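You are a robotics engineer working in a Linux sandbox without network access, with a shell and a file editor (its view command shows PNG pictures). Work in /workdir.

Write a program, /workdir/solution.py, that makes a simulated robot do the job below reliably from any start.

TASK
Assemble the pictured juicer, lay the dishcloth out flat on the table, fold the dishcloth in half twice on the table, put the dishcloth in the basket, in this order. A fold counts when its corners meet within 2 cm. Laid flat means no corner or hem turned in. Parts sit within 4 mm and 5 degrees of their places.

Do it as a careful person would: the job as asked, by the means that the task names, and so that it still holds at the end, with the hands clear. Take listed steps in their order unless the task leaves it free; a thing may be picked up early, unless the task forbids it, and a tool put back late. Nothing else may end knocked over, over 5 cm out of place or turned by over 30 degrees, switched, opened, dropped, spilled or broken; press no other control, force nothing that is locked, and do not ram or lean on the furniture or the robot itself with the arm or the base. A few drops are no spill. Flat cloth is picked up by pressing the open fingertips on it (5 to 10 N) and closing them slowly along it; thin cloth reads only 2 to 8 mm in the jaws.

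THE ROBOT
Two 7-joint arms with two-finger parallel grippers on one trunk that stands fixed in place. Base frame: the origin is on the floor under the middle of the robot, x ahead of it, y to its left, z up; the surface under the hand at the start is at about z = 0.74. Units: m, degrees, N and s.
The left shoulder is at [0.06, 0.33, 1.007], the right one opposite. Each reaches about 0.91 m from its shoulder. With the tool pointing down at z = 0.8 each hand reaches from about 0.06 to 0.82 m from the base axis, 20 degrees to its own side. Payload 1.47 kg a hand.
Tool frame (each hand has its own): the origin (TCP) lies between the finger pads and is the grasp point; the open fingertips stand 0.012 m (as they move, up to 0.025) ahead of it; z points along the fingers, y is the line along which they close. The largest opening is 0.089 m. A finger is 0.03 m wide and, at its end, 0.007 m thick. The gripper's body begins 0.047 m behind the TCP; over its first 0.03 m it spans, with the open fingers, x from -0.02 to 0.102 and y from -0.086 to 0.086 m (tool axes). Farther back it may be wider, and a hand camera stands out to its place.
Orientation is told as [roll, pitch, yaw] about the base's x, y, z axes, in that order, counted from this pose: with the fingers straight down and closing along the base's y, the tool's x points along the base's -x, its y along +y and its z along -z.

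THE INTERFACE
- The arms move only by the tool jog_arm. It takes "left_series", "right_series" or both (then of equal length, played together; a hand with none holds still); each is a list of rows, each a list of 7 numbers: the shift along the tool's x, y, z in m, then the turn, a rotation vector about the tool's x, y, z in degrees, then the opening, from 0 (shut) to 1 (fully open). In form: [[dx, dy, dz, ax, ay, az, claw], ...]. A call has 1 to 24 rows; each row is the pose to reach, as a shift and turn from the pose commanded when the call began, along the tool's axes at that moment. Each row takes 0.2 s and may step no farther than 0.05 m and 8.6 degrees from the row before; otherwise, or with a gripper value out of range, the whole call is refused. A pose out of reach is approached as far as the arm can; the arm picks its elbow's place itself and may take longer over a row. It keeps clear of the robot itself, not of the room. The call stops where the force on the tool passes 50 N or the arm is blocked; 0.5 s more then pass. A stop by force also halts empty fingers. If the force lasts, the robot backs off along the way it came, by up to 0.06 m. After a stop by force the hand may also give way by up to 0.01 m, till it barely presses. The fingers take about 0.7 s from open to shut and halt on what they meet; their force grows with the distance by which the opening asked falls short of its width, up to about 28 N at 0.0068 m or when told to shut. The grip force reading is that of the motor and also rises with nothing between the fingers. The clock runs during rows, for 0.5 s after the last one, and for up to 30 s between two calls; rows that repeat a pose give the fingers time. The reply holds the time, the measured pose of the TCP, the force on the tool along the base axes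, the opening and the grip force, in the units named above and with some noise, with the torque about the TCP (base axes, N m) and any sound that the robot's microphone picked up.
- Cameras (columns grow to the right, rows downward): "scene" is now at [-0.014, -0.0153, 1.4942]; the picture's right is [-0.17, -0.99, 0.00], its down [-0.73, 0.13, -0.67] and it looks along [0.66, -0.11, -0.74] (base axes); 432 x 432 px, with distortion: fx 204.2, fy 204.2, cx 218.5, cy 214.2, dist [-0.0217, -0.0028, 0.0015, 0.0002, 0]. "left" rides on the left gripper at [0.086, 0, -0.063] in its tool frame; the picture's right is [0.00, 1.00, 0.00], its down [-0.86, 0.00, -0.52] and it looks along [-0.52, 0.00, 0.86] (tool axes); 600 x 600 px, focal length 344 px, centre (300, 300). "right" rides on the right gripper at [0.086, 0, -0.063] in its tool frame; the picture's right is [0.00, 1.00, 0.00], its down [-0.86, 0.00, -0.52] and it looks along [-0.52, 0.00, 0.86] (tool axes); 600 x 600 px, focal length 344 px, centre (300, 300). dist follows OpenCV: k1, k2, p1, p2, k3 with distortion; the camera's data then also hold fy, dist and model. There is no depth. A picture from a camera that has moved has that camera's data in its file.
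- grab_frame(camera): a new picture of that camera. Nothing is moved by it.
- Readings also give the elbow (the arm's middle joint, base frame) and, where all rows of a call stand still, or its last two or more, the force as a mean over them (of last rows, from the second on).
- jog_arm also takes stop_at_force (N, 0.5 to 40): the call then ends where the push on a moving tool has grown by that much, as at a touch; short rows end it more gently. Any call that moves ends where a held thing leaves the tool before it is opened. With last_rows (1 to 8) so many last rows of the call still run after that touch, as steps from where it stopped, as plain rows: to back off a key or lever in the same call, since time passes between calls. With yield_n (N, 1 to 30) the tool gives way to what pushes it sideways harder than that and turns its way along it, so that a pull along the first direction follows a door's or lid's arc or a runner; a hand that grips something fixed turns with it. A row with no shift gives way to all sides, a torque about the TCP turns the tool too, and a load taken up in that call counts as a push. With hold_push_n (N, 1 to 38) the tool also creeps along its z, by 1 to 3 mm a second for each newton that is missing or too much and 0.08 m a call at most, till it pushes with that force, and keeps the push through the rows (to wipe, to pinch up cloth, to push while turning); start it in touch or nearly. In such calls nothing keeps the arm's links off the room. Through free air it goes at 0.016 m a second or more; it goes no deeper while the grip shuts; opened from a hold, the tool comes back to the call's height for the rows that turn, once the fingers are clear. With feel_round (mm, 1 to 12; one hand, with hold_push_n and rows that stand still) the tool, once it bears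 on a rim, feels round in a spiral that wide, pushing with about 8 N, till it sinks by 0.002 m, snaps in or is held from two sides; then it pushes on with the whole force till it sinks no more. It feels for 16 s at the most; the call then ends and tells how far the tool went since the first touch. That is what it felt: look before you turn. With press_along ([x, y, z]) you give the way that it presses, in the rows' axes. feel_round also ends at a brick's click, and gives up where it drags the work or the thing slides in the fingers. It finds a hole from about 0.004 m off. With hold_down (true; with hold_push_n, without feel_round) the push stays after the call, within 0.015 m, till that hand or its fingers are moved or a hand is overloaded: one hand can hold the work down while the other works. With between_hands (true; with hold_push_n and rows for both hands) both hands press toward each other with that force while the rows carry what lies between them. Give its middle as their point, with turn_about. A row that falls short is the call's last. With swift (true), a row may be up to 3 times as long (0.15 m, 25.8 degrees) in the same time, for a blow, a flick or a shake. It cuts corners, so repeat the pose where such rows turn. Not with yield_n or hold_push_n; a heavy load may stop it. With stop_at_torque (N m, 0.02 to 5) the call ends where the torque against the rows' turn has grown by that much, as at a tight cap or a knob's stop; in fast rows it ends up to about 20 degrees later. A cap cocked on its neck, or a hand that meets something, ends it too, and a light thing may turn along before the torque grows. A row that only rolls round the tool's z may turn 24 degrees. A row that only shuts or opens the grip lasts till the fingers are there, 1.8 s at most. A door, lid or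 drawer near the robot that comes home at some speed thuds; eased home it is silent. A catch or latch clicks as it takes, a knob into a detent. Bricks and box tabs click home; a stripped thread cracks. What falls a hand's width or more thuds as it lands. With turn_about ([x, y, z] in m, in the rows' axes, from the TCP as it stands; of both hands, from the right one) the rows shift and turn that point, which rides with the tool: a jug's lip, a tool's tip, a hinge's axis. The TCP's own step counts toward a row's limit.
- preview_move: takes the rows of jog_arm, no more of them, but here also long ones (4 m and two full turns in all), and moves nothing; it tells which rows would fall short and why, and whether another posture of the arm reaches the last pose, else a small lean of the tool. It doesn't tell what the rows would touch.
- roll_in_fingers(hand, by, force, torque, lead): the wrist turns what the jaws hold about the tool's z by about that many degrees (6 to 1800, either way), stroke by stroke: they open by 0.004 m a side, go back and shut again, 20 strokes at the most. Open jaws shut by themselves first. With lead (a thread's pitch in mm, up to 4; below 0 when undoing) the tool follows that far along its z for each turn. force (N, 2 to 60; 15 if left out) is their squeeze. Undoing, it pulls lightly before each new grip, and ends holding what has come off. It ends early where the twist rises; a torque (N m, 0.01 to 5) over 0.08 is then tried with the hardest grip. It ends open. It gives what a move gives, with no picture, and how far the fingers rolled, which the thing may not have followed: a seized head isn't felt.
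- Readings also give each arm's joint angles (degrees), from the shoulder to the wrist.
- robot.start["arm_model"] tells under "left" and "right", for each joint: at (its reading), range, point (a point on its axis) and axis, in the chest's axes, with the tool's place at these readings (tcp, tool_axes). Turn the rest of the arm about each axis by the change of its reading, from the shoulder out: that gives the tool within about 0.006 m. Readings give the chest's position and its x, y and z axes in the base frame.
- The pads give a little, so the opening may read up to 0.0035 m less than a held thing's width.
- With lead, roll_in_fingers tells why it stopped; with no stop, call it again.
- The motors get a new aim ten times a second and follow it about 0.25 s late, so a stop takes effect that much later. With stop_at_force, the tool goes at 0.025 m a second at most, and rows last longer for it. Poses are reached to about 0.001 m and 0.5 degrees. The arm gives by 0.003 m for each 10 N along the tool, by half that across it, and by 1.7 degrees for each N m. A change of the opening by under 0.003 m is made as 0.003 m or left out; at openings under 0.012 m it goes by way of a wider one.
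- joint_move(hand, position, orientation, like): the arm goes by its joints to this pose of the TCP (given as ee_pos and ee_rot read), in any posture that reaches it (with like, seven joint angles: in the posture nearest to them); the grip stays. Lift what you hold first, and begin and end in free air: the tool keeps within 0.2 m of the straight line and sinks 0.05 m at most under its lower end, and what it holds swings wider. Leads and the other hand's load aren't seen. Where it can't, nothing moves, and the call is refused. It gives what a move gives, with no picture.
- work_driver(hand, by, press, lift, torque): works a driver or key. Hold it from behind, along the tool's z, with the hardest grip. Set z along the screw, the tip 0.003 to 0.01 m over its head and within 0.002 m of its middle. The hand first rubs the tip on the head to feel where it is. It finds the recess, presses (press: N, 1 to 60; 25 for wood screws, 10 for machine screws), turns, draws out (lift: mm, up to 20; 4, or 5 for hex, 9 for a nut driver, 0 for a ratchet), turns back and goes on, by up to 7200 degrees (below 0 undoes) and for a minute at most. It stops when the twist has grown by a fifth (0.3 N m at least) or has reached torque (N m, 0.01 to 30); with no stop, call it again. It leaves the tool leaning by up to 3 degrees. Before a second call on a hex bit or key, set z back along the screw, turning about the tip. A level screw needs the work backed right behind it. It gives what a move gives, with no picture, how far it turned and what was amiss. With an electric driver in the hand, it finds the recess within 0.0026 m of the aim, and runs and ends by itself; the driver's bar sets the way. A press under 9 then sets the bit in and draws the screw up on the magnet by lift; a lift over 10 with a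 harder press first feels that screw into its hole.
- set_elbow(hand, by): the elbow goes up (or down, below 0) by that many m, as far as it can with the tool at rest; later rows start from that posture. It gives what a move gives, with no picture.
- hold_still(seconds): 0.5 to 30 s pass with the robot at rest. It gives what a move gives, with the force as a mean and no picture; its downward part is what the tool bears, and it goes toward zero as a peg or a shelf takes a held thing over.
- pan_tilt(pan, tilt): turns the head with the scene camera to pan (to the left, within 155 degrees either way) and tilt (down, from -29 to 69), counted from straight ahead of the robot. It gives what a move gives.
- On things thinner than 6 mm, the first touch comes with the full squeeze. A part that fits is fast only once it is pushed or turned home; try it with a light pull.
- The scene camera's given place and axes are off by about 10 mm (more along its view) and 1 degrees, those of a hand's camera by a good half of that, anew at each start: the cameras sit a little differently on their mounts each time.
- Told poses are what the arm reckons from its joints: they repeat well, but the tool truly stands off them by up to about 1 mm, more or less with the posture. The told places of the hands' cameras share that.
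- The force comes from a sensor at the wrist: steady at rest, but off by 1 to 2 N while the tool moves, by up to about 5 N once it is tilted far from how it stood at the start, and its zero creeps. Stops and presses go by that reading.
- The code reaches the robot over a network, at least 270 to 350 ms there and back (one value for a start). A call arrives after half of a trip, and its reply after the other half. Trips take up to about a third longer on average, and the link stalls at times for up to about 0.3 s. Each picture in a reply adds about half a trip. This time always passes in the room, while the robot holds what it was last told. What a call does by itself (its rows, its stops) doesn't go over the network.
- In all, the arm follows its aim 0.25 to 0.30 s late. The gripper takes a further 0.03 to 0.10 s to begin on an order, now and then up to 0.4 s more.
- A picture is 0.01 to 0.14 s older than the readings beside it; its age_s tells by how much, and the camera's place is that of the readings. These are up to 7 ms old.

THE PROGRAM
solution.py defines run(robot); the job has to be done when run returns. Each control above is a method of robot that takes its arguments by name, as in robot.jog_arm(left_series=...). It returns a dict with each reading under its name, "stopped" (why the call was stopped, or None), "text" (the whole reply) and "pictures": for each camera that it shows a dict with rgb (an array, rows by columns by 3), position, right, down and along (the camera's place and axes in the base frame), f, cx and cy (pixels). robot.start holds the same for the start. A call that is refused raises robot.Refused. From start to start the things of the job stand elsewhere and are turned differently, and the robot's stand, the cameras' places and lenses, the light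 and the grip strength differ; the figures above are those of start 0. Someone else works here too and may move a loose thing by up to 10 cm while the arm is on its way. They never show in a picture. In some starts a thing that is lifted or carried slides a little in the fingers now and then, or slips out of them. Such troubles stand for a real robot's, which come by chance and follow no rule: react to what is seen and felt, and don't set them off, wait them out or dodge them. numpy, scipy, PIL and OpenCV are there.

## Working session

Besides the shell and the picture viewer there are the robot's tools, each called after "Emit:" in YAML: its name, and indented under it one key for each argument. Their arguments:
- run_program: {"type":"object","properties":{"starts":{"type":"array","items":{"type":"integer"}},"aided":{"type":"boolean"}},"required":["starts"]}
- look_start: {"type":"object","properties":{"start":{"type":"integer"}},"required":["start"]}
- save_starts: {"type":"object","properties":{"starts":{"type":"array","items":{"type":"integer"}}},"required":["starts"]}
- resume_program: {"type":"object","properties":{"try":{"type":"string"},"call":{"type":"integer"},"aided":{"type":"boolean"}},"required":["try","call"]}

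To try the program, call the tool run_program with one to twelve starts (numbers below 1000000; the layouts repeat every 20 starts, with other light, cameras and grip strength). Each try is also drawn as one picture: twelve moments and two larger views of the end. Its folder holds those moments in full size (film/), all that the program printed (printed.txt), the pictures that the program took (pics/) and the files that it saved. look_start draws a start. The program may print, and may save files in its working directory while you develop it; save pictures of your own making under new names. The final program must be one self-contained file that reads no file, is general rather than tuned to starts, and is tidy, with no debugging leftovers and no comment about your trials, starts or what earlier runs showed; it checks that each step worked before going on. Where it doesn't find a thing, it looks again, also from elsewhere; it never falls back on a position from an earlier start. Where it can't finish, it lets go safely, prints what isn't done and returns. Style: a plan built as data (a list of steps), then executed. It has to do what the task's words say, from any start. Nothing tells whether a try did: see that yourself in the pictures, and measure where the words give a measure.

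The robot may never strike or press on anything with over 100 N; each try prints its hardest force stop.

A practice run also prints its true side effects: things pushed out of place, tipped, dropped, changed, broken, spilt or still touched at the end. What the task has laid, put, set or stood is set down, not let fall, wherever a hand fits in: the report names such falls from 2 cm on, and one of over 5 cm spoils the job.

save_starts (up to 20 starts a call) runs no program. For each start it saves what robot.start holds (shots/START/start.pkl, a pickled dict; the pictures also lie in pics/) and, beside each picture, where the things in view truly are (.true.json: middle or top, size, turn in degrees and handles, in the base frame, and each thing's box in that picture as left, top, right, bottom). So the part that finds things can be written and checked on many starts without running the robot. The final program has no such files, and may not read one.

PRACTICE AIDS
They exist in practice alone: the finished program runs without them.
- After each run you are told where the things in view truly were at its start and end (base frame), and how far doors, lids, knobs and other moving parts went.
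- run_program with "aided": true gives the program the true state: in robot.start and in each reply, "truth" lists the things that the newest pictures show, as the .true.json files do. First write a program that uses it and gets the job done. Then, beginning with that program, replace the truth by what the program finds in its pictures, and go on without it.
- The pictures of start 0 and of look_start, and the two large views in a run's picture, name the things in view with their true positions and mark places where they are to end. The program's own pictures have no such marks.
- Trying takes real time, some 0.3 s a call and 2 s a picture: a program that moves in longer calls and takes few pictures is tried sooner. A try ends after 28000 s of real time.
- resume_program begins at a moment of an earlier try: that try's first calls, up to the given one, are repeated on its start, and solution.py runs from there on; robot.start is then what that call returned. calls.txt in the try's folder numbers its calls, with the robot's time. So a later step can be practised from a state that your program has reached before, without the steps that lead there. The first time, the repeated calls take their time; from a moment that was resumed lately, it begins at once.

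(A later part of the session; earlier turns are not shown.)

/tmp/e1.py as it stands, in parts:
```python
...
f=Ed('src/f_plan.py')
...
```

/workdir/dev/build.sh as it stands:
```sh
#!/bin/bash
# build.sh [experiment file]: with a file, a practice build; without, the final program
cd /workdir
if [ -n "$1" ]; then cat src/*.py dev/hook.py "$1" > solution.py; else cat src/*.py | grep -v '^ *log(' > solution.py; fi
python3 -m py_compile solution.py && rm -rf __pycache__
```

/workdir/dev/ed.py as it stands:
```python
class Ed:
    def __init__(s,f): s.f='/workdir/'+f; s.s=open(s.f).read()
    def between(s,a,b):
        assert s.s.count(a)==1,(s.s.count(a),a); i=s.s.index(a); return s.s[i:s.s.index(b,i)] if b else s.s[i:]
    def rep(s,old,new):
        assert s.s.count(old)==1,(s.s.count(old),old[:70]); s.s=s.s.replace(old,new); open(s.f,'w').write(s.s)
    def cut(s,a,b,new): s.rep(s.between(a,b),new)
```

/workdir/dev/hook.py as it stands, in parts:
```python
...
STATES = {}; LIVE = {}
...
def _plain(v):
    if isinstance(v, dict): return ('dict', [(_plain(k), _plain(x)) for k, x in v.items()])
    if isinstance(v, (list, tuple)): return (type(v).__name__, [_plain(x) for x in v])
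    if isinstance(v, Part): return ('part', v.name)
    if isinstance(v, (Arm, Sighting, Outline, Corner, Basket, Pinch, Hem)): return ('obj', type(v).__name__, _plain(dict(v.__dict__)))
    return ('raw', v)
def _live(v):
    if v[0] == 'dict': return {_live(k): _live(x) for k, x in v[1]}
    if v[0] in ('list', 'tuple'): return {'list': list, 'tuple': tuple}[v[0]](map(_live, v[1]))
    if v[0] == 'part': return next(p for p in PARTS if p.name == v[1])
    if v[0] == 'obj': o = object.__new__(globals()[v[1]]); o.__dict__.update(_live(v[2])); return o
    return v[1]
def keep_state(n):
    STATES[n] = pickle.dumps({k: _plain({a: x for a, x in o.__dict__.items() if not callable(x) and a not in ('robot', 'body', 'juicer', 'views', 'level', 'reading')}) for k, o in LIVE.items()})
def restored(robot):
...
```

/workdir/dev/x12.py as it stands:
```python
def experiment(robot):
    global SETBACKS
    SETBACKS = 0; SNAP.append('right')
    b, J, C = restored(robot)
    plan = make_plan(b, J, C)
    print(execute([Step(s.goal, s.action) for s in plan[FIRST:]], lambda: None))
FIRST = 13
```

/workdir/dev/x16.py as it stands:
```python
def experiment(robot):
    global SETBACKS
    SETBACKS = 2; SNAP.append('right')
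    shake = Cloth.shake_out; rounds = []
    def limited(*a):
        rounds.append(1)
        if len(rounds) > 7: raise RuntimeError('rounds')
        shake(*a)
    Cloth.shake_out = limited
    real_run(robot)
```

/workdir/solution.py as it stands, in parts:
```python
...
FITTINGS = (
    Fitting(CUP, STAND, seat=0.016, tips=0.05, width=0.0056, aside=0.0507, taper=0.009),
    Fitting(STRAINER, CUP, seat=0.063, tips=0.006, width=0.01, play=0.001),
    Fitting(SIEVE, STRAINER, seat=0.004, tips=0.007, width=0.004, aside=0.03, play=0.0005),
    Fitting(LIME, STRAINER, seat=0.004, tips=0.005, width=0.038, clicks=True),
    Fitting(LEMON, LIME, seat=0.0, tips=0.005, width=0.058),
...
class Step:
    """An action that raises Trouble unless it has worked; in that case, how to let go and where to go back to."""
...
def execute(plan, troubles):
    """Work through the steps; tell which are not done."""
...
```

Emit:
run_program:
  starts: [81,82,86,87,88,89,91,93,94,95,96,99]
  aided: true

```text
start 81: the program crashed; ended at 66 s after 29 calls; force stops 0; side effects: lp jug is still touched; picture: runs/054_start81/film.png
truly, at the start (base frame, m): juicer stand middle [0.458, 0.15, 0.754], turned 21.0 degrees; juice cup middle [0.63, 0.48, 0.781], turned 11.0 degrees; pip strainer middle [0.454, 0.47, 0.757], turned -89.0 degrees; pulp sieve middle [0.651, 0.135, 0.753], turned 15.0 degrees; lemon cone middle [0.52, 0.352, 0.771], turned -89.0 degrees; dust dome middle [0.637, 0.335, 0.778], turned -89.0 degrees; lime cone middle [0.461, 0.302, 0.761], turned -89.0 degrees; dome grip middle [0.425, 0.366, 0.755], turned -89.0 degrees; dishcloth middle [0.515, -0.263, 0.755], its own corners [[0.676, -0.249, 0.741], [0.618, -0.372, 0.741], [0.367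, -0.291, 0.741], [0.464, -0.093, 0.741]], 44% lying open; table top [0.735, 0.315, 0.74], turned 90.0 degrees; linen tray top [0.839, -0.284, 0.745], turned -103.0 degrees; draining tray middle [0.544, 0.404, 0.746], turned -89.0 degrees
truly, at the end (base frame, m): juicer stand middle [0.458, 0.15, 0.754], turned 21.0 degrees; juice cup middle [0.63, 0.479, 0.782], turned 11.0 degrees; pip strainer middle [0.454, 0.47, 0.757], turned -89.0 degrees; pulp sieve middle [0.651, 0.135, 0.753], turned 15.0 degrees; lemon cone middle [0.52, 0.352, 0.771], turned -89.0 degrees; dust dome middle [0.637, 0.335, 0.778], turned -89.0 degrees; lime cone middle [0.461, 0.302, 0.761], turned -89.0 degrees; dome grip middle [0.425, 0.366, 0.755], turned -89.0 degrees; dishcloth middle [0.515, -0.263, 0.755], its own corners [[0.676, -0.249, 0.741], [0.618, -0.372, 0.741], [0.367, -0.291, 0.741], [0.464, -0.093, 0.741]], 44% lying open; table top [0.735, 0.315, 0.74], turned 90.0 degrees; linen tray top [0.839, -0.284, 0.745], turned -103.0 degrees; draining tray middle [0.544, 0.404, 0.746], turned -89.0 degrees; leaflet middle [0.855, 0.208, 0.873], turned -98.0 degrees
_pickle.PicklingError: Can't pickle <class '<run_path>.Fitting'>: import of module '<run_path>' failed
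Traceback (most recent call last):
  File "solution.py", line 1930, in run
    keep_state(SPY.n); pickle.dump(STATES, open('states.pkl', 'wb'))
    ~~~~~~~~~~^^^^^^^
  File "solution.py", line 1973, in keep_state
    STATES[n] = pickle.dumps({k: _plain({a: x for a, x in o.__dict__.items() if not callable(x) and a not in ('robot', 'body', 'juicer', 'views', 'level', 'reading')}) for k, o in LIVE.items()})
                ~~~~~~~~~~~~^^^^^^^^^^^^^^^^^^^^^^^^^^^^^^^^^^^^^^^^^^^^^^^^^^^^^^^^^^^^^^^^^^^^^^^^^^^^^^^^^^^^^^^^^^^^^^^^^^^^^^^^^^^^^^^^^^^^^^^^^^^^^^^^^^^^^^^^^^^^^^^^^^^^^^^^^^^^^^^^^^^^^^
_pickle.PicklingError: Can't pickle <class '<run_path>.Fitting'>: import of module '<run_path>' failed

start 82: the program crashed; ended at 64 s after 28 calls; force stops 0; side effects: lp jug is still touched; picture: runs/054_start82/film.png
truly, at the start (base frame, m): juicer stand middle [0.43, 0.047, 0.754], turned -60.0 degrees; juice cup middle [0.573, 0.429, 0.781], turned 12.0 degrees; pip strainer middle [0.397, 0.419, 0.757], turned -88.0 degrees; pulp sieve middle [0.64, 0.087, 0.753], turned 80.0 degrees; lemon cone middle [0.464, 0.301, 0.771], turned -88.0 degrees; dust dome middle [0.581, 0.284, 0.778], turned -88.0 degrees; lime cone middle [0.405, 0.251, 0.761], turned -88.0 degrees; dome grip middle [0.368, 0.314, 0.755], turned -88.0 degrees; dishcloth middle [0.467, -0.27, 0.755], its own corners [[0.623, -0.24, 0.741], [0.557, -0.403, 0.741], [0.338, -0.27, 0.741], [0.417, -0.104, 0.741]], 45% lying open; table top [0.685, 0.265, 0.74], turned 90.0 degrees; linen tray top [0.742, -0.302, 0.745], turned -81.0 degrees; draining tray middle [0.487, 0.354, 0.746], turned -88.0 degrees; basket middle [0.742, -0.302, 0.76], turned -81.0 degrees
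truly, at the end (base frame, m): juicer stand middle [0.43, 0.047, 0.754], turned -60.0 degrees; juice cup middle [0.573, 0.427, 0.782], turned 10.0 degrees; pip strainer middle [0.397, 0.419, 0.757], turned -88.0 degrees; pulp sieve middle [0.64, 0.087, 0.753], turned 80.0 degrees; lemon cone middle [0.464, 0.301, 0.771], turned -88.0 degrees; dust dome middle [0.581, 0.284, 0.778], turned -88.0 degrees; lime cone middle [0.405, 0.251, 0.761], turned -88.0 degrees; dome grip middle [0.368, 0.314, 0.755], turned -88.0 degrees; dishcloth middle [0.467, -0.27, 0.755], its own corners [[0.623, -0.24, 0.741], [0.557, -0.403, 0.741], [0.338, -0.27, 0.741], [0.417, -0.104, 0.741]], 45% lying open; table top [0.685, 0.265, 0.74], turned 90.0 degrees; linen tray top [0.742, -0.302, 0.745], turned -81.0 degrees; draining tray middle [0.487, 0.354, 0.746], turned -88.0 degrees; leaflet middle [0.81, 0.1, 0.873], turned -91.0 degrees
_pickle.PicklingError: Can't pickle <class '<run_path>.Fitting'>: import of module '<run_path>' failed
Traceback (most recent call last):
  File "solution.py", line 1930, in run
    keep_state(SPY.n); pickle.dump(STATES, open('states.pkl', 'wb'))
    ~~~~~~~~~~^^^^^^^
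  File "solution.py", line 1973, in keep_state
    STATES[n] = pickle.dumps({k: _plain({a: x for a, x in o.__dict__.items() if not callable(x) and a not in ('robot', 'body', 'juicer', 'views', 'level', 'reading')}) for k, o in LIVE.items()})
                ~~~~~~~~~~~~^^^^^^^^^^^^^^^^^^^^^^^^^^^^^^^^^^^^^^^^^^^^^^^^^^^^^^^^^^^^^^^^^^^^^^^^^^^^^^^^^^^^^^^^^^^^^^^^^^^^^^^^^^^^^^^^^^^^^^^^^^^^^^^^^^^^^^^^^^^^^^^^^^^^^^^^^^^^^^^^^^^^^^
_pickle.PicklingError: Can't pickle <class '<run_path>.Fitting'>: import of module '<run_path>' failed

start 86: the program crashed; ended at 66 s after 28 calls; force stops 0; side effects: lp jug is still touched; picture: runs/054_start86/film.png
truly, at the start (base frame, m): juicer stand middle [0.442, -0.045, 0.754], turned -112.0 degrees; juice cup middle [0.583, 0.335, 0.781], turned 10.0 degrees; pip strainer middle [0.407, 0.33, 0.757], turned -90.0 degrees; pulp sieve middle [0.615, -0.029, 0.753], turned -109.0 degrees; lemon cone middle [0.47, 0.21, 0.771], turned -90.0 degrees; dust dome middle [0.587, 0.19, 0.778], turned -90.0 degrees; lime cone middle [0.41, 0.162, 0.761], turned -90.0 degrees; dome grip middle [0.375, 0.226, 0.755], turned -90.0 degrees; dishcloth middle [0.471, -0.455, 0.75], its own corners [[0.592, -0.414, 0.741], [0.554, -0.567, 0.741], [0.348, -0.469, 0.741], [0.396, -0.295, 0.741]], 45% lying open; table top [0.685, 0.165, 0.74], turned 90.0 degrees; linen tray top [0.85, -0.393, 0.745], turned -72.0 degrees; draining tray middle [0.495, 0.262, 0.746], turned -90.0 degrees
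truly, at the end (base frame, m): juicer stand middle [0.442, -0.045, 0.754], turned -112.0 degrees; juice cup middle [0.582, 0.335, 0.782], turned 10.0 degrees; pip strainer middle [0.407, 0.33, 0.757], turned -90.0 degrees; pulp sieve middle [0.615, -0.029, 0.753], turned -109.0 degrees; lemon cone middle [0.47, 0.21, 0.771], turned -90.0 degrees; dust dome middle [0.587, 0.19, 0.778], turned -90.0 degrees; lime cone middle [0.41, 0.162, 0.761], turned -90.0 degrees; dome grip middle [0.375, 0.226, 0.755], turned -90.0 degrees; dishcloth middle [0.471, -0.455, 0.75], its own corners [[0.592, -0.414, 0.741], [0.554, -0.567, 0.741], [0.348, -0.469, 0.741], [0.396, -0.295, 0.741]], 45% lying open; table top [0.685, 0.165, 0.74], turned 90.0 degrees; linen tray top [0.85, -0.393, 0.745], turned -72.0 degrees; draining tray middle [0.495, 0.262, 0.746], turned -90.0 degrees; leaflet middle [0.809, 0.028, 0.873], turned -86.0 degrees
_pickle.PicklingError: Can't pickle <class '<run_path>.Fitting'>: import of module '<run_path>' failed
Traceback (most recent call last):
  File "solution.py", line 1930, in run
    keep_state(SPY.n); pickle.dump(STATES, open('states.pkl', 'wb'))
    ~~~~~~~~~~^^^^^^^
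  File "solution.py", line 1973, in keep_state
    STATES[n] = pickle.dumps({k: _plain({a: x for a, x in o.__dict__.items() if not callable(x) and a not in ('robot', 'body', 'juicer', 'views', 'level', 'reading')}) for k, o in LIVE.items()})
                ~~~~~~~~~~~~^^^^^^^^^^^^^^^^^^^^^^^^^^^^^^^^^^^^^^^^^^^^^^^^^^^^^^^^^^^^^^^^^^^^^^^^^^^^^^^^^^^^^^^^^^^^^^^^^^^^^^^^^^^^^^^^^^^^^^^^^^^^^^^^^^^^^^^^^^^^^^^^^^^^^^^^^^^^^^^^^^^^^^
_pickle.PicklingError: Can't pickle <class '<run_path>.Fitting'>: import of module '<run_path>' failed

start 87: the program crashed; ended at 67 s after 29 calls; force stops 0; side effects: lp jug is still touched; picture: runs/054_start87/film.png
truly, at the start (base frame, m): juicer stand middle [0.309, -0.029, 0.754], turned -41.0 degrees; juice cup middle [0.483, 0.335, 0.781], turned 10.0 degrees; pip strainer middle [0.285, 0.326, 0.757], turned -76.0 degrees; pulp sieve middle [0.484, 0.0, 0.753], turned 141.0 degrees; lemon cone middle [0.37, 0.21, 0.771], turned -90.0 degrees; dust dome middle [0.487, 0.19, 0.778], turned -90.0 degrees; lime cone middle [0.31, 0.162, 0.761], turned -90.0 degrees; dome grip middle [0.275, 0.226, 0.755], turned -90.0 degrees; dishcloth middle [0.393, -0.446, 0.753], its own corners [[0.54, -0.395, 0.741], [0.481, -0.569, 0.741], [0.271, -0.444, 0.741], [0.318, -0.287, 0.741]], 44% lying open; table top [0.585, 0.165, 0.74], turned 90.0 degrees; linen tray top [0.698, -0.414, 0.745], turned -78.0 degrees; draining tray middle [0.395, 0.262, 0.746], turned -90.0 degrees; leaflet middle [0.705, 0.111, 0.873], turned -94.0 degrees
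truly, at the end (base frame, m): juicer stand middle [0.309, -0.029, 0.754], turned -41.0 degrees; juice cup middle [0.484, 0.335, 0.782], turned 10.0 degrees; pip strainer middle [0.285, 0.326, 0.757], turned -76.0 degrees; pulp sieve middle [0.484, 0.0, 0.753], turned 141.0 degrees; lemon cone middle [0.37, 0.21, 0.771], turned -90.0 degrees; dust dome middle [0.487, 0.19, 0.778], turned -90.0 degrees; lime cone middle [0.31, 0.162, 0.761], turned -90.0 degrees; dome grip middle [0.275, 0.226, 0.755], turned -90.0 degrees; dishcloth middle [0.393, -0.446, 0.753], its own corners [[0.54, -0.395, 0.741], [0.481, -0.569, 0.741], [0.271, -0.444, 0.741], [0.318, -0.287, 0.741]], 44% lying open; table top [0.585, 0.165, 0.74], turned 90.0 degrees; linen tray top [0.698, -0.414, 0.745], turned -78.0 degrees; draining tray middle [0.395, 0.262, 0.746], turned -90.0 degrees; leaflet middle [0.705, 0.111, 0.873], turned -94.0 degrees
_pickle.PicklingError: Can't pickle <class '<run_path>.Fitting'>: import of module '<run_path>' failed
Traceback (most recent call last):
  File "solution.py", line 1930, in run
    keep_state(SPY.n); pickle.dump(STATES, open('states.pkl', 'wb'))
    ~~~~~~~~~~^^^^^^^
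  File "solution.py", line 1973, in keep_state
    STATES[n] = pickle.dumps({k: _plain({a: x for a, x in o.__dict__.items() if not callable(x) and a not in ('robot', 'body', 'juicer', 'views', 'level', 'reading')}) for k, o in LIVE.items()})
                ~~~~~~~~~~~~^^^^^^^^^^^^^^^^^^^^^^^^^^^^^^^^^^^^^^^^^^^^^^^^^^^^^^^^^^^^^^^^^^^^^^^^^^^^^^^^^^^^^^^^^^^^^^^^^^^^^^^^^^^^^^^^^^^^^^^^^^^^^^^^^^^^^^^^^^^^^^^^^^^^^^^^^^^^^^^^^^^^^^
_pickle.PicklingError: Can't pickle <class '<run_path>.Fitting'>: import of module '<run_path>' failed

start 88: the program crashed; ended at 64 s after 29 calls; force stops 0; side effects: lp jug is still touched; picture: runs/054_start88/film.png
truly, at the start (base frame, m): juicer stand middle [0.386, 0.048, 0.754], turned -89.0 degrees; juice cup middle [0.47, 0.43, 0.781], turned 10.0 degrees; pip strainer middle [0.295, 0.425, 0.757], turned -90.0 degrees; pulp sieve middle [0.53, 0.093, 0.753], turned 83.0 degrees; lemon cone middle [0.357, 0.305, 0.771], turned -90.0 degrees; dust dome middle [0.474, 0.285, 0.778], turned -90.0 degrees; lime cone middle [0.297, 0.257, 0.761], turned -90.0 degrees; dome grip middle [0.262, 0.322, 0.755], turned -90.0 degrees; dishcloth middle [0.362, -0.258, 0.752], its own corners [[0.523, -0.241, 0.741], [0.454, -0.385, 0.741], [0.238, -0.25, 0.741], [0.302, -0.087, 0.741]], 47% lying open; table top [0.585, 0.265, 0.74], turned 90.0 degrees; linen tray top [0.657, -0.336, 0.745], turned -109.0 degrees; draining tray middle [0.382, 0.357, 0.746], turned -90.0 degrees; basket middle [0.657, -0.336, 0.76], turned -109.0 degrees; leaflet middle [0.718, 0.111, 0.873], turned -96.0 degrees
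truly, at the end (base frame, m): juicer stand middle [0.386, 0.048, 0.754], turned -89.0 degrees; juice cup middle [0.47, 0.43, 0.782], turned 10.0 degrees; pip strainer middle [0.295, 0.425, 0.757], turned -90.0 degrees; pulp sieve middle [0.53, 0.093, 0.753], turned 83.0 degrees; lemon cone middle [0.357, 0.305, 0.771], turned -90.0 degrees; dust dome middle [0.474, 0.285, 0.778], turned -90.0 degrees; lime cone middle [0.297, 0.257, 0.761], turned -90.0 degrees; dome grip middle [0.262, 0.322, 0.755], turned -90.0 degrees; dishcloth middle [0.362, -0.258, 0.752], its own corners [[0.523, -0.241, 0.741], [0.454, -0.385, 0.741], [0.238, -0.25, 0.741], [0.302, -0.087, 0.741]], 47% lying open; table top [0.585, 0.265, 0.74], turned 90.0 degrees; linen tray top [0.657, -0.336, 0.745], turned -109.0 degrees; draining tray middle [0.382, 0.357, 0.746], turned -90.0 degrees; leaflet middle [0.718, 0.111, 0.873], turned -96.0 degrees
_pickle.PicklingError: Can't pickle <class '<run_path>.Fitting'>: import of module '<run_path>' failed
Traceback (most recent call last):
  File "solution.py", line 1930, in run
    keep_state(SPY.n); pickle.dump(STATES, open('states.pkl', 'wb'))
    ~~~~~~~~~~^^^^^^^
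  File "solution.py", line 1973, in keep_state
    STATES[n] = pickle.dumps({k: _plain({a: x for a, x in o.__dict__.items() if not callable(x) and a not in ('robot', 'body', 'juicer', 'views', 'level', 'reading')}) for k, o in LIVE.items()})
                ~~~~~~~~~~~~^^^^^^^^^^^^^^^^^^^^^^^^^^^^^^^^^^^^^^^^^^^^^^^^^^^^^^^^^^^^^^^^^^^^^^^^^^^^^^^^^^^^^^^^^^^^^^^^^^^^^^^^^^^^^^^^^^^^^^^^^^^^^^^^^^^^^^^^^^^^^^^^^^^^^^^^^^^^^^^^^^^^^^
_pickle.PicklingError: Can't pickle <class '<run_path>.Fitting'>: import of module '<run_path>' failed

start 89: the program crashed; ended at 71 s after 29 calls; force stops 0; side effects: lp jug is still touched; picture: runs/054_start89/film.png
truly, at the start (base frame, m): juicer stand middle [0.295, 0.149, 0.754], turned 10.0 degrees; juice cup middle [0.473, 0.539, 0.781], turned 5.0 degrees; pip strainer middle [0.298, 0.548, 0.757], turned -95.0 degrees; pulp sieve middle [0.498, 0.202, 0.753], turned -2.0 degrees; lemon cone middle [0.35, 0.423, 0.771], turned -95.0 degrees; dust dome middle [0.465, 0.394, 0.778], turned -95.0 degrees; lime cone middle [0.286, 0.381, 0.761], turned -95.0 degrees; dishcloth middle [0.376, -0.181, 0.755], its own corners [[0.505, -0.173, 0.741], [0.451, -0.309, 0.741], [0.264, -0.155, 0.741], [0.333, -0.008, 0.741]], 42% lying open; table top [0.585, 0.365, 0.74], turned 90.0 degrees; linen tray top [0.695, -0.234, 0.745], turned -62.0 degrees; draining tray middle [0.38, 0.473, 0.746], turned -95.0 degrees; leaflet middle [0.713, 0.235, 0.873], turned -91.0 degrees; basket middle [0.695, -0.234, 0.76], turned -62.0 degrees
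truly, at the end (base frame, m): juicer stand middle [0.295, 0.149, 0.754], turned 10.0 degrees; juice cup middle [0.473, 0.538, 0.782], turned 4.0 degrees; pip strainer middle [0.298, 0.548, 0.757], turned -95.0 degrees; pulp sieve middle [0.498, 0.202, 0.753], turned -2.0 degrees; lemon cone middle [0.35, 0.423, 0.771], turned -95.0 degrees; dust dome middle [0.465, 0.394, 0.778], turned -95.0 degrees; lime cone middle [0.286, 0.381, 0.761], turned -95.0 degrees; dome grip middle [0.257, 0.447, 0.755], turned -95.0 degrees; dishcloth middle [0.376, -0.181, 0.755], its own corners [[0.505, -0.173, 0.741], [0.451, -0.309, 0.741], [0.264, -0.155, 0.741], [0.333, -0.008, 0.741]], 42% lying open; table top [0.585, 0.365, 0.74], turned 90.0 degrees; linen tray top [0.695, -0.234, 0.745], turned -62.0 degrees; draining tray middle [0.379, 0.473, 0.746], turned -95.0 degrees; leaflet middle [0.713, 0.235, 0.873], turned -91.0 degrees
_pickle.PicklingError: Can't pickle <class '<run_path>.Fitting'>: import of module '<run_path>' failed
Traceback (most recent call last):
  File "solution.py", line 1930, in run
    keep_state(SPY.n); pickle.dump(STATES, open('states.pkl', 'wb'))
    ~~~~~~~~~~^^^^^^^
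  File "solution.py", line 1973, in keep_state
    STATES[n] = pickle.dumps({k: _plain({a: x for a, x in o.__dict__.items() if not callable(x) and a not in ('robot', 'body', 'juicer', 'views', 'level', 'reading')}) for k, o in LIVE.items()})
                ~~~~~~~~~~~~^^^^^^^^^^^^^^^^^^^^^^^^^^^^^^^^^^^^^^^^^^^^^^^^^^^^^^^^^^^^^^^^^^^^^^^^^^^^^^^^^^^^^^^^^^^^^^^^^^^^^^^^^^^^^^^^^^^^^^^^^^^^^^^^^^^^^^^^^^^^^^^^^^^^^^^^^^^^^^^^^^^^^^
_pickle.PicklingError: Can't pickle <class '<run_path>.Fitting'>: import of module '<run_path>' failed

start 91: the program crashed; ended at 65 s after 28 calls; force stops 0; side effects: lp jug is still touched; picture: runs/054_start91/film.png
truly, at the start (base frame, m): juicer stand middle [0.308, -0.037, 0.754], turned -59.0 degrees; juice cup middle [0.465, 0.34, 0.781], turned 11.0 degrees; pip strainer middle [0.289, 0.33, 0.757], turned -89.0 degrees; pulp sieve middle [0.478, -0.001, 0.753], turned -6.0 degrees; lemon cone middle [0.355, 0.212, 0.771], turned -89.0 degrees; dust dome middle [0.473, 0.195, 0.778], turned -89.0 degrees; lime cone middle [0.296, 0.162, 0.761], turned -89.0 degrees; dome grip middle [0.26, 0.225, 0.755], turned -89.0 degrees; dishcloth middle [0.39, -0.387, 0.757], its own corners [[0.493, -0.309, 0.741], [0.507, -0.481, 0.741], [0.284, -0.439, 0.742], [0.269, -0.26, 0.741]], 41% lying open; table top [0.585, 0.165, 0.74], turned 90.0 degrees; linen tray top [0.706, -0.408, 0.745], turned -86.0 degrees; draining tray middle [0.379, 0.264, 0.746], turned -89.0 degrees; leaflet middle [0.717, -0.022, 0.873], turned -93.0 degrees
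truly, at the end (base frame, m): juicer stand middle [0.308, -0.037, 0.754], turned -59.0 degrees; juice cup middle [0.464, 0.339, 0.782], turned 11.0 degrees; pip strainer middle [0.289, 0.33, 0.757], turned -89.0 degrees; pulp sieve middle [0.478, -0.001, 0.753], turned -6.0 degrees; lemon cone middle [0.355, 0.212, 0.771], turned -89.0 degrees; dust dome middle [0.473, 0.195, 0.778], turned -89.0 degrees; lime cone middle [0.296, 0.162, 0.761], turned -89.0 degrees; dome grip middle [0.26, 0.225, 0.755], turned -89.0 degrees; dishcloth middle [0.39, -0.387, 0.757], its own corners [[0.493, -0.309, 0.741], [0.507, -0.481, 0.741], [0.284, -0.439, 0.742], [0.269, -0.26, 0.741]], 41% lying open; table top [0.585, 0.165, 0.74], turned 90.0 degrees; linen tray top [0.706, -0.408, 0.745], turned -86.0 degrees; draining tray middle [0.379, 0.264, 0.746], turned -89.0 degrees
_pickle.PicklingError: Can't pickle <class '<run_path>.Fitting'>: import of module '<run_path>' failed
Traceback (most recent call last):
  File "solution.py", line 1930, in run
    keep_state(SPY.n); pickle.dump(STATES, open('states.pkl', 'wb'))
    ~~~~~~~~~~^^^^^^^
  File "solution.py", line 1973, in keep_state
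    STATES[n] = pickle.dumps({k: _plain({a: x for a, x in o.__dict__.items() if not callable(x) and a not in ('robot', 'body', 'juicer', 'views', 'level', 'reading')}) for k, o in LIVE.items()})
                ~~~~~~~~~~~~^^^^^^^^^^^^^^^^^^^^^^^^^^^^^^^^^^^^^^^^^^^^^^^^^^^^^^^^^^^^^^^^^^^^^^^^^^^^^^^^^^^^^^^^^^^^^^^^^^^^^^^^^^^^^^^^^^^^^^^^^^^^^^^^^^^^^^^^^^^^^^^^^^^^^^^^^^^^^^^^^^^^^^
_pickle.PicklingError: Can't pickle <class '<run_path>.Fitting'>: import of module '<run_path>' failed

start 93: the program crashed; ended at 67 s after 29 calls; force stops 0; side effects: lp jug is still touched; picture: runs/054_start93/film.png
truly, at the start (base frame, m): juicer stand middle [0.338, 0.189, 0.754], turned -56.0 degrees; juice cup middle [0.517, 0.537, 0.781], turned 9.0 degrees; pip strainer middle [0.341, 0.535, 0.757], turned -91.0 degrees; pulp sieve middle [0.567, 0.175, 0.753], turned -162.0 degrees; lemon cone middle [0.402, 0.414, 0.771], turned -91.0 degrees; dust dome middle [0.519, 0.392, 0.778], turned -91.0 degrees; lime cone middle [0.342, 0.367, 0.761], turned -91.0 degrees; dome grip middle [0.307, 0.431, 0.755], turned -91.0 degrees; dishcloth middle [0.429, -0.123, 0.754], its own corners [[0.557, -0.08, 0.741], [0.528, -0.253, 0.741], [0.331, -0.115, 0.741], [0.354, 0.04, 0.741]], 46% lying open; table top [0.635, 0.365, 0.74], turned 90.0 degrees; linen tray top [0.777, -0.225, 0.745], turned -116.0 degrees; draining tray middle [0.428, 0.465, 0.746], turned -91.0 degrees; leaflet middle [0.761, 0.226, 0.873], turned -87.0 degrees
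truly, at the end (base frame, m): juicer stand middle [0.338, 0.189, 0.754], turned -56.0 degrees; juice cup middle [0.516, 0.537, 0.782], turned 9.0 degrees; pip strainer middle [0.341, 0.535, 0.757], turned -91.0 degrees; pulp sieve middle [0.567, 0.175, 0.753], turned -162.0 degrees; lemon cone middle [0.402, 0.414, 0.771], turned -91.0 degrees; dust dome middle [0.519, 0.392, 0.778], turned -91.0 degrees; lime cone middle [0.342, 0.367, 0.761], turned -91.0 degrees; dome grip middle [0.307, 0.431, 0.755], turned -91.0 degrees; dishcloth middle [0.429, -0.123, 0.754], its own corners [[0.557, -0.08, 0.741], [0.528, -0.253, 0.741], [0.331, -0.115, 0.741], [0.354, 0.04, 0.741]], 46% lying open; table top [0.635, 0.365, 0.74], turned 90.0 degrees; linen tray top [0.777, -0.225, 0.745], turned -116.0 degrees; draining tray middle [0.428, 0.465, 0.746], turned -91.0 degrees; leaflet middle [0.761, 0.226, 0.873], turned -87.0 degrees
_pickle.PicklingError: Can't pickle <class '<run_path>.Fitting'>: import of module '<run_path>' failed
Traceback (most recent call last):
  File "solution.py", line 1930, in run
    keep_state(SPY.n); pickle.dump(STATES, open('states.pkl', 'wb'))
    ~~~~~~~~~~^^^^^^^
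  File "solution.py", line 1973, in keep_state
    STATES[n] = pickle.dumps({k: _plain({a: x for a, x in o.__dict__.items() if not callable(x) and a not in ('robot', 'body', 'juicer', 'views', 'level', 'reading')}) for k, o in LIVE.items()})
                ~~~~~~~~~~~~^^^^^^^^^^^^^^^^^^^^^^^^^^^^^^^^^^^^^^^^^^^^^^^^^^^^^^^^^^^^^^^^^^^^^^^^^^^^^^^^^^^^^^^^^^^^^^^^^^^^^^^^^^^^^^^^^^^^^^^^^^^^^^^^^^^^^^^^^^^^^^^^^^^^^^^^^^^^^^^^^^^^^^
_pickle.PicklingError: Can't pickle <class '<run_path>.Fitting'>: import of module '<run_path>' failed

start 94: the program crashed; ended at 65 s after 28 calls; force stops 0; side effects: lp jug is still touched; picture: runs/054_start94/film.png
truly, at the start (base frame, m): juicer stand middle [0.407, -0.016, 0.754], turned 102.0 degrees; juice cup middle [0.572, 0.338, 0.781], turned 15.0 degrees; pip strainer middle [0.397, 0.317, 0.757], turned -85.0 degrees; pulp sieve middle [0.581, 0.02, 0.753], turned 16.0 degrees; lemon cone middle [0.47, 0.203, 0.771], turned -85.0 degrees; dust dome middle [0.588, 0.193, 0.778], turned -85.0 degrees; lime cone middle [0.415, 0.15, 0.761], turned -85.0 degrees; dome grip middle [0.374, 0.211, 0.755], turned -85.0 degrees; dishcloth middle [0.469, -0.451, 0.752], its own corners [[0.62, -0.45, 0.741], [0.521, -0.569, 0.742], [0.386, -0.416, 0.741], [0.437, -0.276, 0.741]], 43% lying open; table top [0.685, 0.165, 0.74], turned 90.0 degrees; linen tray top [0.869, -0.412, 0.745], turned -61.0 degrees; draining tray middle [0.491, 0.257, 0.746], turned -85.0 degrees
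truly, at the end (base frame, m): juicer stand middle [0.407, -0.016, 0.754], turned 102.0 degrees; juice cup middle [0.572, 0.336, 0.782], turned 14.0 degrees; pip strainer middle [0.397, 0.317, 0.757], turned -85.0 degrees; pulp sieve middle [0.581, 0.02, 0.753], turned 16.0 degrees; lemon cone middle [0.47, 0.203, 0.771], turned -85.0 degrees; dust dome middle [0.588, 0.193, 0.778], turned -85.0 degrees; lime cone middle [0.415, 0.15, 0.761], turned -85.0 degrees; dome grip middle [0.374, 0.211, 0.755], turned -85.0 degrees; dishcloth middle [0.469, -0.451, 0.752], its own corners [[0.62, -0.45, 0.741], [0.521, -0.569, 0.742], [0.386, -0.416, 0.741], [0.437, -0.276, 0.741]], 43% lying open; table top [0.685, 0.165, 0.74], turned 90.0 degrees; linen tray top [0.869, -0.412, 0.745], turned -61.0 degrees; draining tray middle [0.491, 0.257, 0.746], turned -85.0 degrees; leaflet middle [0.818, 0.065, 0.873], turned -91.0 degrees
_pickle.PicklingError: Can't pickle <class '<run_path>.Fitting'>: import of module '<run_path>' failed
Traceback (most recent call last):
  File "solution.py", line 1930, in run
    keep_state(SPY.n); pickle.dump(STATES, open('states.pkl', 'wb'))
    ~~~~~~~~~~^^^^^^^
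  File "solution.py", line 1973, in keep_state
    STATES[n] = pickle.dumps({k: _plain({a: x for a, x in o.__dict__.items() if not callable(x) and a not in ('robot', 'body', 'juicer', 'views', 'level', 'reading')}) for k, o in LIVE.items()})
                ~~~~~~~~~~~~^^^^^^^^^^^^^^^^^^^^^^^^^^^^^^^^^^^^^^^^^^^^^^^^^^^^^^^^^^^^^^^^^^^^^^^^^^^^^^^^^^^^^^^^^^^^^^^^^^^^^^^^^^^^^^^^^^^^^^^^^^^^^^^^^^^^^^^^^^^^^^^^^^^^^^^^^^^^^^^^^^^^^^
_pickle.PicklingError: Can't pickle <class '<run_path>.Fitting'>: import of module '<run_path>' failed

start 95: the program crashed; ended at 73 s after 30 calls; force stops 0; side effects: lp jug is still touched; picture: runs/054_start95/film.png
truly, at the start (base frame, m): juicer stand middle [0.445, 0.125, 0.754], turned 157.0 degrees; juice cup middle [0.583, 0.485, 0.781], turned 10.0 degrees; pip strainer middle [0.407, 0.48, 0.757], turned -90.0 degrees; pulp sieve middle [0.608, 0.15, 0.753], turned 68.0 degrees; lemon cone middle [0.47, 0.36, 0.771], turned -90.0 degrees; dust dome middle [0.587, 0.34, 0.778], turned -90.0 degrees; lime cone middle [0.41, 0.312, 0.761], turned -90.0 degrees; dome grip middle [0.375, 0.376, 0.755], turned -90.0 degrees; dishcloth middle [0.495, -0.279, 0.757], its own corners [[0.625, -0.249, 0.741], [0.574, -0.412, 0.741], [0.396, -0.264, 0.743], [0.439, -0.12, 0.741]], 39% lying open; table top [0.685, 0.315, 0.74], turned 90.0 degrees; linen tray top [0.882, -0.25, 0.745], turned -74.0 degrees; draining tray middle [0.495, 0.412, 0.746], turned -90.0 degrees
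truly, at the end (base frame, m): juicer stand middle [0.445, 0.125, 0.754], turned 157.0 degrees; juice cup middle [0.582, 0.485, 0.782], turned 10.0 degrees; pip strainer middle [0.407, 0.48, 0.757], turned -90.0 degrees; pulp sieve middle [0.608, 0.15, 0.753], turned 68.0 degrees; lemon cone middle [0.47, 0.36, 0.771], turned -90.0 degrees; dust dome middle [0.587, 0.34, 0.778], turned -90.0 degrees; lime cone middle [0.41, 0.312, 0.761], turned -90.0 degrees; dome grip middle [0.375, 0.376, 0.755], turned -90.0 degrees; dishcloth middle [0.495, -0.279, 0.757], its own corners [[0.625, -0.249, 0.741], [0.574, -0.412, 0.741], [0.396, -0.264, 0.743], [0.439, -0.12, 0.741]], 39% lying open; table top [0.685, 0.315, 0.74], turned 90.0 degrees; linen tray top [0.882, -0.25, 0.745], turned -74.0 degrees; draining tray middle [0.495, 0.412, 0.746], turned -90.0 degrees; leaflet middle [0.819, 0.159, 0.873], turned -87.0 degrees
_pickle.PicklingError: Can't pickle <class '<run_path>.Fitting'>: import of module '<run_path>' failed
Traceback (most recent call last):
  File "solution.py", line 1930, in run
    keep_state(SPY.n); pickle.dump(STATES, open('states.pkl', 'wb'))
    ~~~~~~~~~~^^^^^^^
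  File "solution.py", line 1973, in keep_state
    STATES[n] = pickle.dumps({k: _plain({a: x for a, x in o.__dict__.items() if not callable(x) and a not in ('robot', 'body', 'juicer', 'views', 'level', 'reading')}) for k, o in LIVE.items()})
                ~~~~~~~~~~~~^^^^^^^^^^^^^^^^^^^^^^^^^^^^^^^^^^^^^^^^^^^^^^^^^^^^^^^^^^^^^^^^^^^^^^^^^^^^^^^^^^^^^^^^^^^^^^^^^^^^^^^^^^^^^^^^^^^^^^^^^^^^^^^^^^^^^^^^^^^^^^^^^^^^^^^^^^^^^^^^^^^^^^
_pickle.PicklingError: Can't pickle <class '<run_path>.Fitting'>: import of module '<run_path>' failed

start 96: the program crashed; ended at 63 s after 28 calls; force stops 0; side effects: lp jug is still touched; picture: runs/054_start96/film.png
truly, at the start (base frame, m): juicer stand middle [0.491, 0.149, 0.754], turned -65.0 degrees; juice cup middle [0.602, 0.499, 0.781], turned 83.0 degrees; pip strainer middle [0.458, 0.508, 0.757], turned 8.0 degrees; pulp sieve middle [0.663, 0.125, 0.753], turned -31.0 degrees; lemon cone middle [0.517, 0.365, 0.771], turned -92.0 degrees; dust dome middle [0.634, 0.34, 0.778], turned -92.0 degrees; lime cone middle [0.456, 0.319, 0.761], turned -92.0 degrees; dome grip middle [0.423, 0.384, 0.755], turned -92.0 degrees; dishcloth middle [0.53, -0.284, 0.754], its own corners [[0.666, -0.26, 0.741], [0.625, -0.404, 0.741], [0.438, -0.269, 0.745], [0.462, -0.117, 0.741]], 41% lying open; table top [0.735, 0.315, 0.74], turned 90.0 degrees; linen tray top [0.838, -0.242, 0.745], turned -81.0 degrees; draining tray middle [0.544, 0.416, 0.746], turned -92.0 degrees
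truly, at the end (base frame, m): juicer stand middle [0.491, 0.149, 0.754], turned -65.0 degrees; juice cup middle [0.601, 0.498, 0.782], turned 84.0 degrees; pip strainer middle [0.458, 0.508, 0.757], turned 8.0 degrees; pulp sieve middle [0.663, 0.125, 0.753], turned -31.0 degrees; lemon cone middle [0.517, 0.365, 0.771], turned -92.0 degrees; dust dome middle [0.634, 0.34, 0.778], turned -92.0 degrees; lime cone middle [0.456, 0.319, 0.761], turned -92.0 degrees; dome grip middle [0.423, 0.384, 0.755], turned -92.0 degrees; dishcloth middle [0.53, -0.284, 0.754], its own corners [[0.666, -0.26, 0.741], [0.625, -0.404, 0.741], [0.438, -0.269, 0.745], [0.462, -0.117, 0.741]], 41% lying open; table top [0.735, 0.315, 0.74], turned 90.0 degrees; linen tray top [0.838, -0.242, 0.745], turned -81.0 degrees; draining tray middle [0.544, 0.416, 0.746], turned -92.0 degrees; leaflet middle [0.855, 0.156, 0.873], turned -91.0 degrees
_pickle.PicklingError: Can't pickle <class '<run_path>.Fitting'>: import of module '<run_path>' failed
Traceback (most recent call last):
  File "solution.py", line 1930, in run
    keep_state(SPY.n); pickle.dump(STATES, open('states.pkl', 'wb'))
    ~~~~~~~~~~^^^^^^^
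  File "solution.py", line 1973, in keep_state
    STATES[n] = pickle.dumps({k: _plain({a: x for a, x in o.__dict__.items() if not callable(x) and a not in ('robot', 'body', 'juicer', 'views', 'level', 'reading')}) for k, o in LIVE.items()})
                ~~~~~~~~~~~~^^^^^^^^^^^^^^^^^^^^^^^^^^^^^^^^^^^^^^^^^^^^^^^^^^^^^^^^^^^^^^^^^^^^^^^^^^^^^^^^^^^^^^^^^^^^^^^^^^^^^^^^^^^^^^^^^^^^^^^^^^^^^^^^^^^^^^^^^^^^^^^^^^^^^^^^^^^^^^^^^^^^^^
_pickle.PicklingError: Can't pickle <class '<run_path>.Fitting'>: import of module '<run_path>' failed

start 99: the program crashed; ended at 66 s after 28 calls; force stops 0; side effects: lp jug is still touched; picture: runs/054_start99/film.png
truly, at the start (base frame, m): juicer stand middle [0.413, 0.077, 0.754], turned -124.0 degrees; juice cup middle [0.533, 0.435, 0.781], turned 10.0 degrees; pip strainer middle [0.357, 0.43, 0.757], turned -90.0 degrees; pulp sieve middle [0.576, 0.105, 0.753], turned 104.0 degrees; lemon cone middle [0.42, 0.31, 0.771], turned -90.0 degrees; dust dome middle [0.537, 0.29, 0.778], turned -90.0 degrees; lime cone middle [0.36, 0.262, 0.761], turned -90.0 degrees; dome grip middle [0.325, 0.326, 0.755], turned -90.0 degrees; dishcloth middle [0.445, -0.348, 0.752], its own corners [[0.573, -0.275, 0.741], [0.535, -0.451, 0.741], [0.328, -0.372, 0.741], [0.359, -0.2, 0.741]], 45% lying open; table top [0.635, 0.265, 0.74], turned 90.0 degrees; linen tray top [0.683, -0.264, 0.745], turned -93.0 degrees; draining tray middle [0.445, 0.362, 0.746], turned -90.0 degrees
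truly, at the end (base frame, m): juicer stand middle [0.413, 0.077, 0.754], turned -124.0 degrees; juice cup middle [0.533, 0.435, 0.782], turned 10.0 degrees; pip strainer middle [0.357, 0.43, 0.757], turned -90.0 degrees; pulp sieve middle [0.576, 0.105, 0.753], turned 104.0 degrees; lemon cone middle [0.42, 0.31, 0.771], turned -90.0 degrees; dust dome middle [0.537, 0.29, 0.778], turned -90.0 degrees; lime cone middle [0.36, 0.262, 0.761], turned -90.0 degrees; dome grip middle [0.325, 0.326, 0.755], turned -90.0 degrees; dishcloth middle [0.445, -0.348, 0.752], its own corners [[0.573, -0.275, 0.741], [0.535, -0.451, 0.741], [0.328, -0.372, 0.741], [0.359, -0.2, 0.741]], 45% lying open; table top [0.635, 0.265, 0.74], turned 90.0 degrees; linen tray top [0.683, -0.264, 0.745], turned -93.0 degrees; draining tray middle [0.445, 0.362, 0.746], turned -90.0 degrees; leaflet middle [0.765, 0.131, 0.873], turned -87.0 degrees
_pickle.PicklingError: Can't pickle <class '<run_path>.Fitting'>: import of module '<run_path>' failed
Traceback (most recent call last):
  File "solution.py", line 1930, in run
    keep_state(SPY.n); pickle.dump(STATES, open('states.pkl', 'wb'))
    ~~~~~~~~~~^^^^^^^
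  File "solution.py", line 1973, in keep_state
    STATES[n] = pickle.dumps({k: _plain({a: x for a, x in o.__dict__.items() if not callable(x) and a not in ('robot', 'body', 'juicer', 'views', 'level', 'reading')}) for k, o in LIVE.items()})
                ~~~~~~~~~~~~^^^^^^^^^^^^^^^^^^^^^^^^^^^^^^^^^^^^^^^^^^^^^^^^^^^^^^^^^^^^^^^^^^^^^^^^^^^^^^^^^^^^^^^^^^^^^^^^^^^^^^^^^^^^^^^^^^^^^^^^^^^^^^^^^^^^^^^^^^^^^^^^^^^^^^^^^^^^^^^^^^^^^^
_pickle.PicklingError: Can't pickle <class '<run_path>.Fitting'>: import of module '<run_path>' failed
```

```bash
cd /workdir; cat > /tmp/e2.py <<'EOF'
exec(open('/workdir/dev/ed.py').read())
h=Ed('dev/hook.py')
if "'fitting'" not in h.s:
    h.rep("    if isinstance(v, Part): return ('part', v.name)\n","    if isinstance(v, Part): return ('part', v.name)\n    if isinstance(v, Fitting): return ('fitting', v.part.name)\n")
    h.rep("    if v[0] == 'part':","    if v[0] == 'fitting': return next(f for f in FITTINGS if f.part.name == v[1])\n    if v[0] == 'part':")
    h.rep("def keep_state(n):\n    STATES[n] =","def keep_state(n):\n    with suppress(Exception): STATES[n] =")
x=Ed('dev/x12.py')
if 'lambda: None))' in x.s: x.rep("execute([Step(s.goal, s.action) for s in plan[FIRST:]], lambda: None))","execute([Step(s.goal, s.action, lambda: None) for s in plan[FIRST:]], (Trouble, robot.Refused)))")
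EOF
python3 /tmp/e2.py; dev/build.sh dev/x16.py; grep -n "fitting'" solution.py; grep -n "suppress(Exception)" solution.py | cut -c1-80
mkdir -p /tmp/t && cd /tmp/t && python3 - <<'EOF'
import runpy, pickle, numpy as np
g=runpy.run_path('/workdir/solution.py')
v=g['_plain']((g['FITTINGS'][0], np.zeros(6))); print(g['_live'](pickle.loads(pickle.dumps(v)))[0].part.name)
EOF
cd /workdir; ls runs | tail -3
```

```text
1964:    if isinstance(v, Fitting): return ('fitting', v.part.name)
1970:    if v[0] == 'fitting': return next(f for f in FITTINGS if f.part.name == v[1])
1975:    with suppress(Exception): STATES[n] = pickle.dumps({k: _plain({a: x for
cup
054_start95
054_start96
054_start99
```

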